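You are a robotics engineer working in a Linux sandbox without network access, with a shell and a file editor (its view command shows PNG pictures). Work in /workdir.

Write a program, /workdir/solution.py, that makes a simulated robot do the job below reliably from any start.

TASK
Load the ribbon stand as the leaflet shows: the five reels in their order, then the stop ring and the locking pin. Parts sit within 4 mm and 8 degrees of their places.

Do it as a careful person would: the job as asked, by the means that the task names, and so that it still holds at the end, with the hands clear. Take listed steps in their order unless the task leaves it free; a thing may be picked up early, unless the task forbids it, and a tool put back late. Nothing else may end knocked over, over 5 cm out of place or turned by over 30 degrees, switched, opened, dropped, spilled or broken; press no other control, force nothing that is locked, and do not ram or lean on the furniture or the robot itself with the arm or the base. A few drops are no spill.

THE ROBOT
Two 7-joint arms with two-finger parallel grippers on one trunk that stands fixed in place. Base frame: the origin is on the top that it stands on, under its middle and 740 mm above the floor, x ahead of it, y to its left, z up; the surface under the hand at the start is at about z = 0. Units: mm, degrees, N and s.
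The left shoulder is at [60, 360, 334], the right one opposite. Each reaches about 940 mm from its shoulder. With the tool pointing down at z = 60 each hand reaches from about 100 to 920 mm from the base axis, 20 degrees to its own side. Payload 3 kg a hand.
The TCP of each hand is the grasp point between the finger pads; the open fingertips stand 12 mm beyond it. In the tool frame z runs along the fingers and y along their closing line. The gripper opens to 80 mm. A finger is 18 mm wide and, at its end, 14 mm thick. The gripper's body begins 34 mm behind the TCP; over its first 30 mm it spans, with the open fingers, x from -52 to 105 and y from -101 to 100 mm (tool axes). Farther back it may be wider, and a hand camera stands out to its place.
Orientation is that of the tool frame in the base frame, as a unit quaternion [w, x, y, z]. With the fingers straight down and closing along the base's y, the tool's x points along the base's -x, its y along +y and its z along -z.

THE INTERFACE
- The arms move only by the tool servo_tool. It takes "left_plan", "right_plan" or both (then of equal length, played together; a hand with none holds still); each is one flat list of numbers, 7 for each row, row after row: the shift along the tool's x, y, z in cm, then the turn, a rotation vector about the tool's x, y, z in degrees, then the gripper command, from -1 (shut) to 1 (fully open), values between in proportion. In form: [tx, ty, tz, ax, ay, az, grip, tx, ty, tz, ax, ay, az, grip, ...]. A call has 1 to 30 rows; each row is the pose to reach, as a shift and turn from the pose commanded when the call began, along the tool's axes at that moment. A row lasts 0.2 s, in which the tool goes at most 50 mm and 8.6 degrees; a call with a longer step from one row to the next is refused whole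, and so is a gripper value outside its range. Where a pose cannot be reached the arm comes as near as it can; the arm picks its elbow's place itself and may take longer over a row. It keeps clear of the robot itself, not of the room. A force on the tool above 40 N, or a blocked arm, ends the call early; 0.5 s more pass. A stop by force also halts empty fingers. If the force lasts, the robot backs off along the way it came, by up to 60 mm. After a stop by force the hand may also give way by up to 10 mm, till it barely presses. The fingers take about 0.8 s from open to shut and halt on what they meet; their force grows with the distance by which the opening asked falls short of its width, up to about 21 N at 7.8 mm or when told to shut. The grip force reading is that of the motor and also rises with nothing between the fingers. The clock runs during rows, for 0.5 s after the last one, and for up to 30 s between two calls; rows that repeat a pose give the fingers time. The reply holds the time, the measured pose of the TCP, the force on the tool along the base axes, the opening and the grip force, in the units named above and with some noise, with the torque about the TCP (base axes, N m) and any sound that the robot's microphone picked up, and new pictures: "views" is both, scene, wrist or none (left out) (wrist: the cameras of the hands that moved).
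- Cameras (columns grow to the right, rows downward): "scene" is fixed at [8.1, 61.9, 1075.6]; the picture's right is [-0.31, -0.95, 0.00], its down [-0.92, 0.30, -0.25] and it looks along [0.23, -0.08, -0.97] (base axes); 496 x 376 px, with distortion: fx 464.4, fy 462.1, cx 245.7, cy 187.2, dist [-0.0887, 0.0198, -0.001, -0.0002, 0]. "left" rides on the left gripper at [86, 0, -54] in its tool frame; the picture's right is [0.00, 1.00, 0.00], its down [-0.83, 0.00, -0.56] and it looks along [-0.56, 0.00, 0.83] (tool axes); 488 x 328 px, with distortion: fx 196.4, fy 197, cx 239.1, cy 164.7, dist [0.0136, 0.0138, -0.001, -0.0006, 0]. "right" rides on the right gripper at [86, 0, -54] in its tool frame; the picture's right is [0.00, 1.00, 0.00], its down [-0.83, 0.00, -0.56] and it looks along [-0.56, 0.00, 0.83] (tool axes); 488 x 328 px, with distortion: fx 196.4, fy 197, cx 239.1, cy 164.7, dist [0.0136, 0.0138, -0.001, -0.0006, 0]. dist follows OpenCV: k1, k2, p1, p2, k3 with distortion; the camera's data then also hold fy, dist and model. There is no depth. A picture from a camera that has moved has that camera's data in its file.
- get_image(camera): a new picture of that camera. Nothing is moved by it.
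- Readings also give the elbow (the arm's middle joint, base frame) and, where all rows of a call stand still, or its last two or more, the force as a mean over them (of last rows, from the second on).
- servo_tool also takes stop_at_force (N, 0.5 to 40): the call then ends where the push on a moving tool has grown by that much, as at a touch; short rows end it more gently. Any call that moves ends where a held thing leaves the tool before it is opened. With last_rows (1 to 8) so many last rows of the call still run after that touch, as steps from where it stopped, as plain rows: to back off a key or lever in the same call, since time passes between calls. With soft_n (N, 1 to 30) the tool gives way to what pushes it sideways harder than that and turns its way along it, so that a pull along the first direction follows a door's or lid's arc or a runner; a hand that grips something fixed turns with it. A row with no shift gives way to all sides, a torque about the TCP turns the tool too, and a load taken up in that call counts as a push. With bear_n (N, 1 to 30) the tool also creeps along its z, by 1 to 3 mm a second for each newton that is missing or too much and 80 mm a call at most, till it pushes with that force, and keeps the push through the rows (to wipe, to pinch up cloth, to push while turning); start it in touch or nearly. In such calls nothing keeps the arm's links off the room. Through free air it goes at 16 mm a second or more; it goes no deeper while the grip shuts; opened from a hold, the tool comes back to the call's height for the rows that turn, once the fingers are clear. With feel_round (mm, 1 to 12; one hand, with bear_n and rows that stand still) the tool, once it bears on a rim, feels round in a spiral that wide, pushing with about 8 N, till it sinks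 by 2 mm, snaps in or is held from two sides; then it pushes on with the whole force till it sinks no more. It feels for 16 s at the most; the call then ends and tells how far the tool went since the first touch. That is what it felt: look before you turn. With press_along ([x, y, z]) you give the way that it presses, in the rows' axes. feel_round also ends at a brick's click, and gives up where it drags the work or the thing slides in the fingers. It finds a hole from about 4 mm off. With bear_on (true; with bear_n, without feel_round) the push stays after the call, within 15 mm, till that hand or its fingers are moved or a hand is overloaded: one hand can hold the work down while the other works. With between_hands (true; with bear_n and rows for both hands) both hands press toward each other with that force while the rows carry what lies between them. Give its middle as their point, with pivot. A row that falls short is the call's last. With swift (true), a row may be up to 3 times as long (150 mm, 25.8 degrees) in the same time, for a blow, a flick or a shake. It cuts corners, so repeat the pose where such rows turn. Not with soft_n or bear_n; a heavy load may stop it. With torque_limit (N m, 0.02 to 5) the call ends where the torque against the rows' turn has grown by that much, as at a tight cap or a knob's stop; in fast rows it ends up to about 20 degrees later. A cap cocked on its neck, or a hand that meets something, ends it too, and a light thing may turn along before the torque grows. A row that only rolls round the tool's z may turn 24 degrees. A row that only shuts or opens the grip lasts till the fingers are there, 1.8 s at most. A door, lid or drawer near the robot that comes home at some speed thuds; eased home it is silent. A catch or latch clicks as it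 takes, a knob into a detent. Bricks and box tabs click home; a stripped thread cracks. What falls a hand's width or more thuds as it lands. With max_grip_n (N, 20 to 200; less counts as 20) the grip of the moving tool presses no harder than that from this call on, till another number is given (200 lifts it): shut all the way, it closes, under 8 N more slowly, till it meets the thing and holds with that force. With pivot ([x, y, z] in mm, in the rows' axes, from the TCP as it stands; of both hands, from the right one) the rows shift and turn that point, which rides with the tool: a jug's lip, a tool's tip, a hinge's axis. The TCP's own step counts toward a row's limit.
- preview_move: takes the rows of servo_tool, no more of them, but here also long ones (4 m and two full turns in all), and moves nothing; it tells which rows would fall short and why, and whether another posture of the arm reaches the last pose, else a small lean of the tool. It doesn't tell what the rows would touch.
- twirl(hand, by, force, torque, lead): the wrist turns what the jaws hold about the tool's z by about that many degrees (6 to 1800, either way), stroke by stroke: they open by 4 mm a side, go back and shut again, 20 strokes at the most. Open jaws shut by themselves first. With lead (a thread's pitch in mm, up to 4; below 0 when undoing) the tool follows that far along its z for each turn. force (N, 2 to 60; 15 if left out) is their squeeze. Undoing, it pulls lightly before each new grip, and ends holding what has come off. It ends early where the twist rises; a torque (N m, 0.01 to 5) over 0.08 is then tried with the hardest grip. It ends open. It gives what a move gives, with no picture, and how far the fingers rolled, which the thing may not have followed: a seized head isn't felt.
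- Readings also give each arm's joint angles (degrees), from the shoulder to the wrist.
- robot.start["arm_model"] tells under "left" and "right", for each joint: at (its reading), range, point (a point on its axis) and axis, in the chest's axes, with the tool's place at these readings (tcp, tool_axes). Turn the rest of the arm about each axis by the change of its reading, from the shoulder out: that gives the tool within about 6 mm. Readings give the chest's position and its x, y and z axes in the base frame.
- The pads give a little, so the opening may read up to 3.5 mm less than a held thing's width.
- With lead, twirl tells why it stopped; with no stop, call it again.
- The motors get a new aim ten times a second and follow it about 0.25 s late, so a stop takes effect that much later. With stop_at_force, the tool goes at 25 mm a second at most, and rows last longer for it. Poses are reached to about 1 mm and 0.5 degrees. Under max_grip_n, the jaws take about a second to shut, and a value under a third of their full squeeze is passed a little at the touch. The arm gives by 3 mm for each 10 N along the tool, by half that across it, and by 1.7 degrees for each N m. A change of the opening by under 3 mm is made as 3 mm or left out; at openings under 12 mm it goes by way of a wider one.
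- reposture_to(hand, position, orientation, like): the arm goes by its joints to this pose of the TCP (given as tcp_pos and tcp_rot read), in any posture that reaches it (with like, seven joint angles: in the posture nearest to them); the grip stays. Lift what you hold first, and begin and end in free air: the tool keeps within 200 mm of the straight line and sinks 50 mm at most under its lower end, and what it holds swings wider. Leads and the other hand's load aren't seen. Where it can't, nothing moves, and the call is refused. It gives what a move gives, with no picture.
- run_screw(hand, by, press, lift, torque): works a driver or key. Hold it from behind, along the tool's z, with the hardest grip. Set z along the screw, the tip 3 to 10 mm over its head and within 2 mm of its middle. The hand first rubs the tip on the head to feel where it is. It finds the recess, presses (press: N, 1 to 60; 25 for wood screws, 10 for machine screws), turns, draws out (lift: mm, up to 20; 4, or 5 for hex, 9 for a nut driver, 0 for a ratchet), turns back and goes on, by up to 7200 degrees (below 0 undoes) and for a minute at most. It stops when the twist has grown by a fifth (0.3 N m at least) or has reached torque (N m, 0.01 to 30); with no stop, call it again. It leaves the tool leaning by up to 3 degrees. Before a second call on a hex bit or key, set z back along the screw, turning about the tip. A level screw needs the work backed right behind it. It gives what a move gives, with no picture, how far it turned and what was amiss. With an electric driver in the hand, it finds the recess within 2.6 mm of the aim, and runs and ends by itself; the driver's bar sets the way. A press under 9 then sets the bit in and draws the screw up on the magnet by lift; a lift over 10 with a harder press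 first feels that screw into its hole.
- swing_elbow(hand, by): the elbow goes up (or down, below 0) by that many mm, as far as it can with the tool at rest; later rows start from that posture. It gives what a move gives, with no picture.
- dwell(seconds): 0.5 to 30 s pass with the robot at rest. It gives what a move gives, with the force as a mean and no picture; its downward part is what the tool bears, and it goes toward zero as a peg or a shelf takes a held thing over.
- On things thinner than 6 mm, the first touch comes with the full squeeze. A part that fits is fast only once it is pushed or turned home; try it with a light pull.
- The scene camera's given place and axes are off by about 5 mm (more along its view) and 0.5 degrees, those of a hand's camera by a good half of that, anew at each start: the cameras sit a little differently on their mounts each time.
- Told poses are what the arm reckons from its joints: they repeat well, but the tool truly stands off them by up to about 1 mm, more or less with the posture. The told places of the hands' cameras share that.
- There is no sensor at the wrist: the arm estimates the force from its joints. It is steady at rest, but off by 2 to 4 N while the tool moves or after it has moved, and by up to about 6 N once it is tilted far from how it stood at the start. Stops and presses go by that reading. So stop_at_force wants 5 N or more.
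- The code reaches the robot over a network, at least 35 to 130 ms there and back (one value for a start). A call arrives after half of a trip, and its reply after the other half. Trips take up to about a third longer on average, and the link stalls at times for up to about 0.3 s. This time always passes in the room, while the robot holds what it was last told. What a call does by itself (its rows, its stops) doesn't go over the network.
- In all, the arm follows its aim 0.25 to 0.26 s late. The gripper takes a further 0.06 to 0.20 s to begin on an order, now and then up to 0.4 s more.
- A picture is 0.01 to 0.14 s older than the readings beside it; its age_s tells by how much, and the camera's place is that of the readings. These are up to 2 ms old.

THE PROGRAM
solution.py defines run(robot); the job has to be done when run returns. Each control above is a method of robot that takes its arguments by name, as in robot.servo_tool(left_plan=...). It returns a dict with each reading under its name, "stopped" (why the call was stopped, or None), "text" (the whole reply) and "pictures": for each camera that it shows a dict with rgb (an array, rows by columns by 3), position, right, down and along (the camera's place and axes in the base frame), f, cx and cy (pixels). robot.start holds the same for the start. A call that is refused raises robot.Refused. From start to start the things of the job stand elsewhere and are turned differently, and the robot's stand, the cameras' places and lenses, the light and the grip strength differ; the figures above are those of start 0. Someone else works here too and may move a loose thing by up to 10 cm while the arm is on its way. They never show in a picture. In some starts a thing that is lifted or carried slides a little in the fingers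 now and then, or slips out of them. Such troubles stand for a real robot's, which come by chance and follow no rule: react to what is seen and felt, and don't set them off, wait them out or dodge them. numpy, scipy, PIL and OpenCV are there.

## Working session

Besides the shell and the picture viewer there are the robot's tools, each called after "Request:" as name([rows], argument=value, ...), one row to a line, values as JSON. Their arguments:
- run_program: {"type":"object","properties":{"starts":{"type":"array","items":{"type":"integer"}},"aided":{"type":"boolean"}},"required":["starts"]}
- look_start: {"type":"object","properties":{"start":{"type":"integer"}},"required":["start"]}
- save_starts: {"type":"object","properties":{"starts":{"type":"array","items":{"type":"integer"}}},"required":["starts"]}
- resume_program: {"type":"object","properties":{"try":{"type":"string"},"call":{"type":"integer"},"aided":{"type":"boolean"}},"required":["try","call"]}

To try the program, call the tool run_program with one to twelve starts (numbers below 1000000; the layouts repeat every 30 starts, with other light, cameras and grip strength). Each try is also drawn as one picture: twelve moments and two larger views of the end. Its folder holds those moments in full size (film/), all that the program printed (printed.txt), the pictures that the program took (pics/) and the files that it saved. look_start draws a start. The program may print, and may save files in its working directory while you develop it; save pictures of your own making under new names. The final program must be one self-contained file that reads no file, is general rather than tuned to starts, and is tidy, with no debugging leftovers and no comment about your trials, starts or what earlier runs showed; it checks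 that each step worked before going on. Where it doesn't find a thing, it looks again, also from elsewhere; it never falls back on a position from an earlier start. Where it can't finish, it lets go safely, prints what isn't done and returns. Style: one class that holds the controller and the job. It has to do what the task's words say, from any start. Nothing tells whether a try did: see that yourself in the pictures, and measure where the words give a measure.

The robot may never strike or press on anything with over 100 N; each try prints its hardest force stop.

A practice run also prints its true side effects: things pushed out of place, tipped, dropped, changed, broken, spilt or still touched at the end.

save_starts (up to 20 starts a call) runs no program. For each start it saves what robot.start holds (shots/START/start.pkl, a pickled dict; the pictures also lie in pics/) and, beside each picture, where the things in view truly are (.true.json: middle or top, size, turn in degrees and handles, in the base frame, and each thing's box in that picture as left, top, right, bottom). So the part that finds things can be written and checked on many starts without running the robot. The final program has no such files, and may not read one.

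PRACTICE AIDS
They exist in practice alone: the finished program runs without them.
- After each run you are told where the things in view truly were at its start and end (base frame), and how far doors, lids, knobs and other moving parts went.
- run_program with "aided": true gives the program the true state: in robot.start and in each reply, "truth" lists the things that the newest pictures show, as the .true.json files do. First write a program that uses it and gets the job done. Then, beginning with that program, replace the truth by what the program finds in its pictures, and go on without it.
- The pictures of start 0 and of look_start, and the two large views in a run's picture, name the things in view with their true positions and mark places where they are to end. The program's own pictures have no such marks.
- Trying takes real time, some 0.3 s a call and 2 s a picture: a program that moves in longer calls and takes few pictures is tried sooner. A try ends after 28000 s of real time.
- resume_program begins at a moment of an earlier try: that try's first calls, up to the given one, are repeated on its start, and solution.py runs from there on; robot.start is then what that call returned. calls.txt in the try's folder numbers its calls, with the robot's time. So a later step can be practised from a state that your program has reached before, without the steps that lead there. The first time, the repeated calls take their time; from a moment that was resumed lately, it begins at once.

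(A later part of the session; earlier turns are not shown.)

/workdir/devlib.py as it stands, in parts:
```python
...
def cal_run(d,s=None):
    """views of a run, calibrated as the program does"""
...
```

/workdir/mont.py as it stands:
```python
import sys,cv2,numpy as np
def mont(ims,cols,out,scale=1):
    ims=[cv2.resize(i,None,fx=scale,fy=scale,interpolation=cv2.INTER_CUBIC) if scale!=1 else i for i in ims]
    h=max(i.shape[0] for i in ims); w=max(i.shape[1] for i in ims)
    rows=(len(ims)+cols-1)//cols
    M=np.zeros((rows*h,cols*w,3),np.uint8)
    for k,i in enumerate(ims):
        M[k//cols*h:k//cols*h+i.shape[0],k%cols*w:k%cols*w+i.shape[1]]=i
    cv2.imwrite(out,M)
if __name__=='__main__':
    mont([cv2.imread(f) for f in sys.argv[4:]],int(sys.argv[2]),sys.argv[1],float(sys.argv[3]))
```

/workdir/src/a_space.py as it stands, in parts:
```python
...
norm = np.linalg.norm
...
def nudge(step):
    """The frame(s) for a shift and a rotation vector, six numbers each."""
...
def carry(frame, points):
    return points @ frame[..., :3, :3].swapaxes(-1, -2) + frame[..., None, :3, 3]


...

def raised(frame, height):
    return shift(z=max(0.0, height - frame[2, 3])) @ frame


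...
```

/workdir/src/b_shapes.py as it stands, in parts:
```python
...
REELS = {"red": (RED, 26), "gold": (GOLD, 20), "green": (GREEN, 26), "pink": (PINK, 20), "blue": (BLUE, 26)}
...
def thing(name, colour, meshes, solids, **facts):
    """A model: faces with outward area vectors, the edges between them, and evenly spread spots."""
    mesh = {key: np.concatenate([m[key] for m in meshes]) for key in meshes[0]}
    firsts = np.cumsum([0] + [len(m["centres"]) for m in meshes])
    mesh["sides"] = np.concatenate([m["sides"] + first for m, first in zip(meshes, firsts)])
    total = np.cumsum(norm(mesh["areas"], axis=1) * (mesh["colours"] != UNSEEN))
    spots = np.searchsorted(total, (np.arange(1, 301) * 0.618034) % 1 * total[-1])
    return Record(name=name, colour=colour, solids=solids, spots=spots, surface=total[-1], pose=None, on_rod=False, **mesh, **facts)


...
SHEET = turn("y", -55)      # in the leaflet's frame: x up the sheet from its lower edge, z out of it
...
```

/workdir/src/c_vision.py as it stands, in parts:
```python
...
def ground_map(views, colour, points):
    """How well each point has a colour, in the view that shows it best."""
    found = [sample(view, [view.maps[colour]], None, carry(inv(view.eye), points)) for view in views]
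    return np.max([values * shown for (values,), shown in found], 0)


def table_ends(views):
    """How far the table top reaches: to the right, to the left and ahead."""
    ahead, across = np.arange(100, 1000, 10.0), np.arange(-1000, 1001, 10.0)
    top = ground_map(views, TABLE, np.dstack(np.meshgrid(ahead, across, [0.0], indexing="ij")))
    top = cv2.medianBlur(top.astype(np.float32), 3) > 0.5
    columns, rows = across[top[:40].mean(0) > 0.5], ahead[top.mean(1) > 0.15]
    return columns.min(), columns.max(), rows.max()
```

View /workdir/v/a.png

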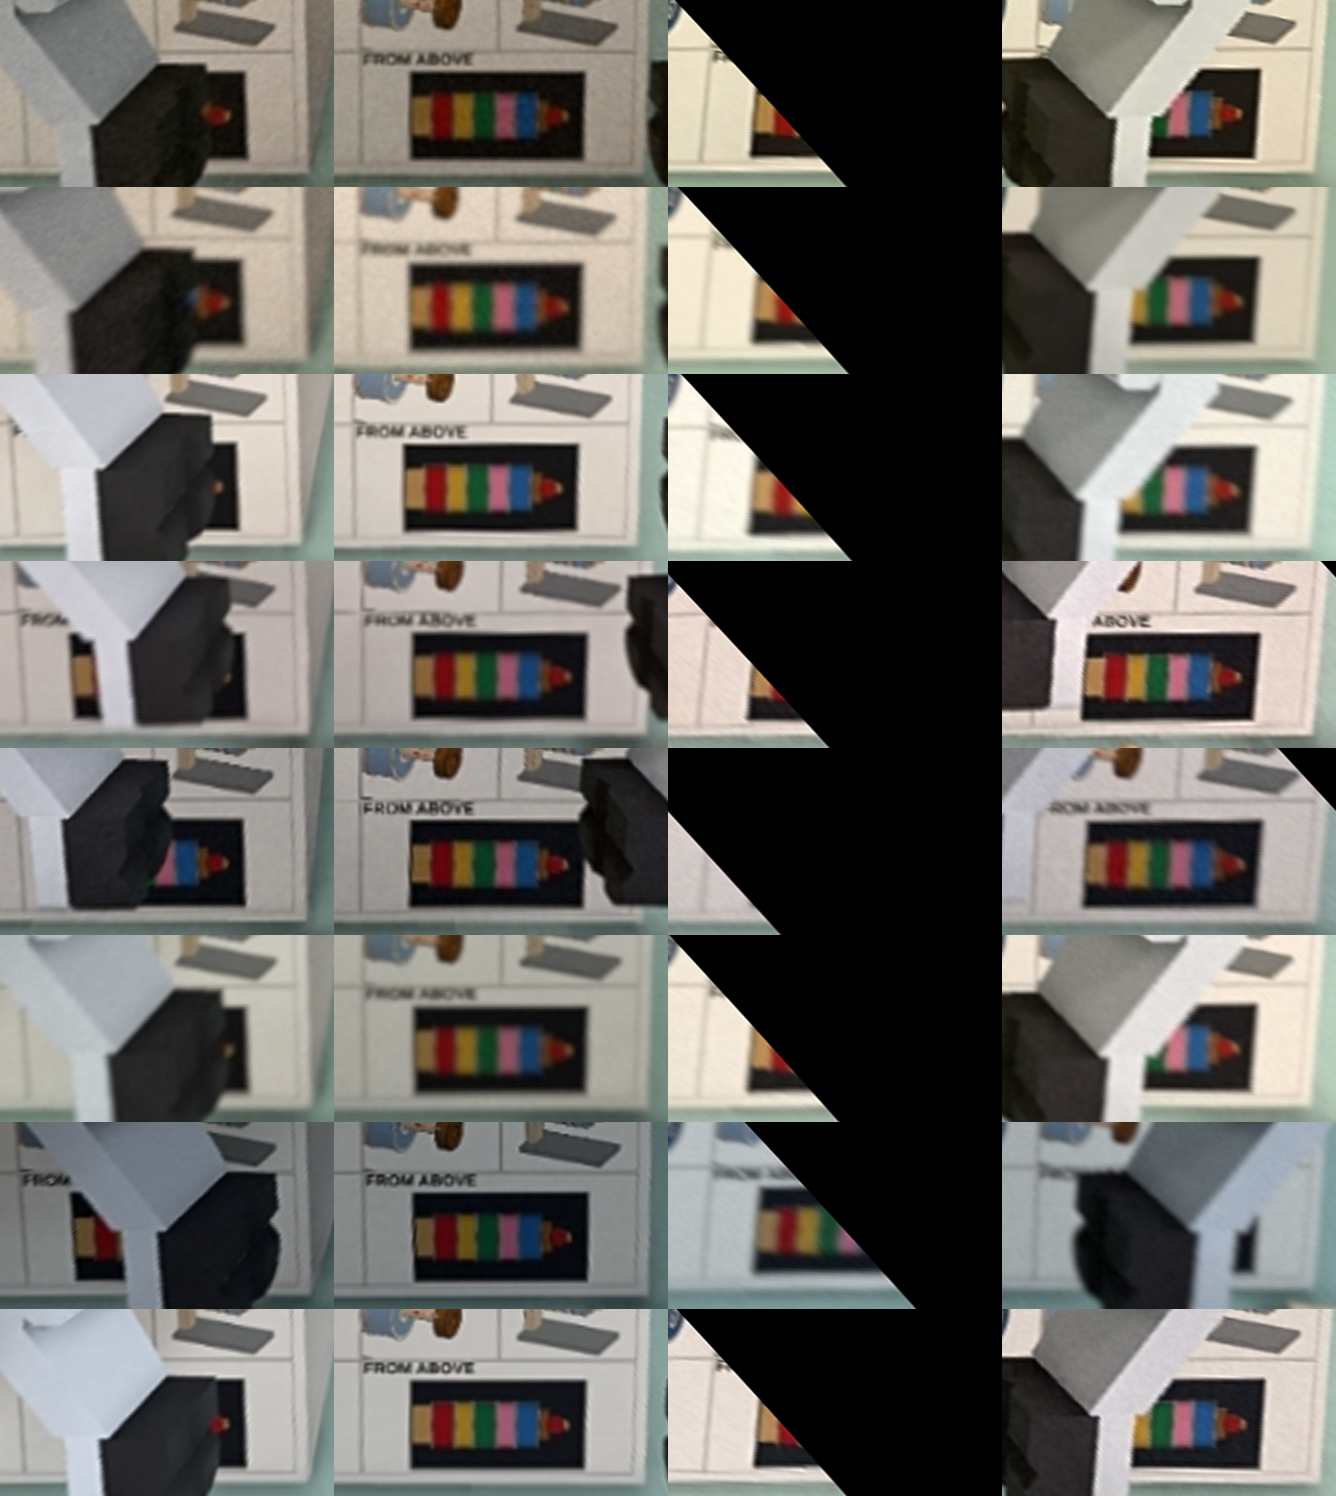

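```bash
cd /workdir && cp -r src src_old && python3 - <<'EOF'
p='src/a_space.py'; s=open(p).read()
s=s.replace('''def raised(frame, height):''','''def aimed(frame, axis):
    """The frame turned the shortest way until its x lies along the axis."""
    old, new = frame[:3, 0], np.divide(axis, norm(axis))
    normal = np.cross(old, new)
    angle = np.degrees(np.arctan2(norm(normal), old @ new))
    return frame @ nudge(np.r_[0, 0, 0, normal @ frame[:3, :3] * angle / max(norm(normal), 1e-9)])


def raised(frame, height):''')
open(p,'w').write(s)

p='src/b_shapes.py'; s=open(p).read()
s=s.replace('''    return Record(name=name, colour=colour, solids=solids, spots=spots, surface=total[-1], pose=None, on_rod=False, **mesh, **facts)''',
'''    return Record(name=name, colour=colour, solids=solids, spots=spots, surface=total[-1],
                  pose=None, on_rod=False, home=False, **mesh, **facts)''')
open(p,'w').write(s)

p='src/c_vision.py'; s=open(p).read()
s=s.replace('''    return columns.min(), columns.max(), rows.max()
''','''    if not len(columns) or not len(rows):
        raise RuntimeError("the table top was not seen")
    return columns.min(), columns.max(), rows.max()


def reel_order(views, pose):
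    """The reels' colours from the post outward, as the leaflet's picture from above has them."""
    colours = np.array([colour for colour, _ in REELS.values()])
    upward, across = np.arange(15.0, 72), np.arange(-35.0, -155, -1)
    points = carry(pose @ SHEET, np.dstack(np.meshgrid(upward, across, [0.0], indexing="ij")))
    heights = np.array([[np.convolve(ground_map([view], colour, points).sum(0), np.ones(11) / 11, "same")
                         for colour in colours] for view in views])
    best = heights[heights.max(2).min(1).argmax()]
    if best.max(1).min() < 17:
        raise RuntimeError("the leaflet could not be read")
    return colours[np.argsort(best.argmax(1))].tolist()

''')
open(p,'w').write(s)
EOF
export OMP_NUM_THREADS=1 OPENBLAS_NUM_THREADS=1; cat > p5.py <<'EOF'
from devlib import *
np.set_printoptions(suppress=True,linewidth=170,precision=0)
for s in range(30,60):
    V,cams,st=cal_run(None,s); P=pickle.load(open(f'v/stock{s}.pkl','rb'))[0]
    upward, across = np.arange(15.0, 72), np.arange(-35.0, -155, -1)
    points = carry(P @ SHEET, np.dstack(np.meshgrid(upward, across, [0.0], indexing="ij")))
    H=np.array([[np.convolve(ground_map([view], colour, points).sum(0), np.ones(11) / 11, "same") for colour in range(5)] for view in V[:4]])
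    b=H.max(2).min(1); print(s,b,H[b.argmax()].max(1),H[b.argmax()].argmax(1),reel_order(V[:4],P))
EOF
python3 p5.py
```

```text
30 [ 0. 28.  0.  0.] [36. 28. 35. 32. 33.] [25 43 58 74 89] [0, 1, 2, 3, 4]
31 [ 0. 32.  0. 14.] [41. 32. 40. 36. 38.] [25 41 56 73 89] [0, 1, 2, 3, 4]
32 [ 0. 29.  0.  8.] [39. 29. 39. 35. 38.] [21 37 52 68 84] [0, 1, 2, 3, 4]
33 [ 0. 30.  0. 27.] [37. 30. 37. 33. 37.] [28 44 58 75 91] [0, 1, 2, 3, 4]
34 [ 0. 30.  0.  3.] [38. 30. 38. 36. 39.] [26 42 56 73 89] [0, 1, 2, 3, 4]
35 [ 0. 31.  0.  0.] [39. 31. 38. 36. 38.] [26 42 56 73 89] [0, 1, 2, 3, 4]
36 [ 0. 31.  0. 15.] [39. 31. 39. 35. 38.] [25 41 56 73 89] [0, 1, 2, 3, 4]
37 [ 0. 28.  0. 25.] [35. 28. 36. 33. 36.] [26 42 56 73 90] [0, 1, 2, 3, 4]
38 [ 0. 31.  0.  0.] [39. 31. 39. 36. 39.] [28 44 59 75 91] [0, 1, 2, 3, 4]
39 [ 0. 28.  0. 19.] [39. 28. 39. 34. 39.] [26 43 58 74 91] [0, 1, 2, 3, 4]
40 [ 0. 32.  0.  6.] [39. 32. 40. 33. 38.] [27 44 59 76 92] [0, 1, 2, 3, 4]
41 [ 0. 30.  0.  0.] [39. 30. 38. 35. 36.] [28 45 60 76 92] [0, 1, 2, 3, 4]
42 [ 2. 28. 21.  0.] [35. 28. 37. 36. 41.] [30 45 61 76 92] [0, 1, 2, 3, 4]
43 [ 1. 31.  0. 31.] [40. 31. 38. 36. 40.] [ 42  59  74  90 107] [0, 1, 2, 3, 4]
44 [ 0. 29.  0.  8.] [37. 29. 36. 33. 37.] [25 41 56 72 88] [0, 1, 2, 3, 4]
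45 [ 0. 28.  0.  0.] [34. 28. 34. 30. 34.] [30 45 59 75 91] [0, 1, 2, 3, 4]
46 [ 0. 31.  0.  0.] [39. 31. 39. 33. 36.] [26 43 58 75 91] [0, 1, 2, 3, 4]
47 [ 0. 32. 28.  0.] [37. 32. 37. 32. 35.] [22 38 54 71 86] [0, 1, 2, 3, 4]
48 [ 0. 28.  0. 26.] [36. 28. 38. 33. 36.] [35 52 66 83 99] [0, 1, 2, 3, 4]
49 [ 1. 30.  0. 28.] [39. 30. 36. 35. 37.] [26 42 57 74 89] [0, 1, 2, 3, 4]
50 [ 0. 29.  0. 12.] [37. 29. 38. 34. 37.] [27 43 57 74 90] [0, 1, 2, 3, 4]
51 [ 0. 30.  3.  0.] [41. 30. 38. 38. 39.] [26 43 58 75 91] [0, 1, 2, 3, 4]
52 [ 0. 32.  0.  0.] [39. 32. 39. 35. 37.] [20 37 52 69 84] [0, 1, 2, 3, 4]
53 [ 0. 29.  0. 10.] [38. 29. 39. 32. 36.] [27 44 58 75 90] [0, 1, 2, 3, 4]
54 [ 0. 29.  0.  0.] [38. 29. 37. 33. 35.] [28 44 57 74 90] [0, 1, 2, 3, 4]
55 [ 0. 32.  0.  7.] [38. 32. 39. 34. 36.] [24 42 57 74 88] [0, 1, 2, 3, 4]
56 [ 0. 31.  0.  0.] [38. 31. 37. 34. 36.] [22 38 53 69 84] [0, 1, 2, 3, 4]
57 [30. 29.  0. 28.] [36. 30. 38. 35. 38.] [23 39 53 70 86] [0, 1, 2, 3, 4]
58 [ 0. 31.  0. 28.] [38. 31. 40. 35. 38.] [34 51 66 83 99] [0, 1, 2, 3, 4]
59 [ 0. 27.  0.  0.] [36. 27. 37. 34. 38.] [28 43 57 73 89] [0, 1, 2, 3, 4]
```

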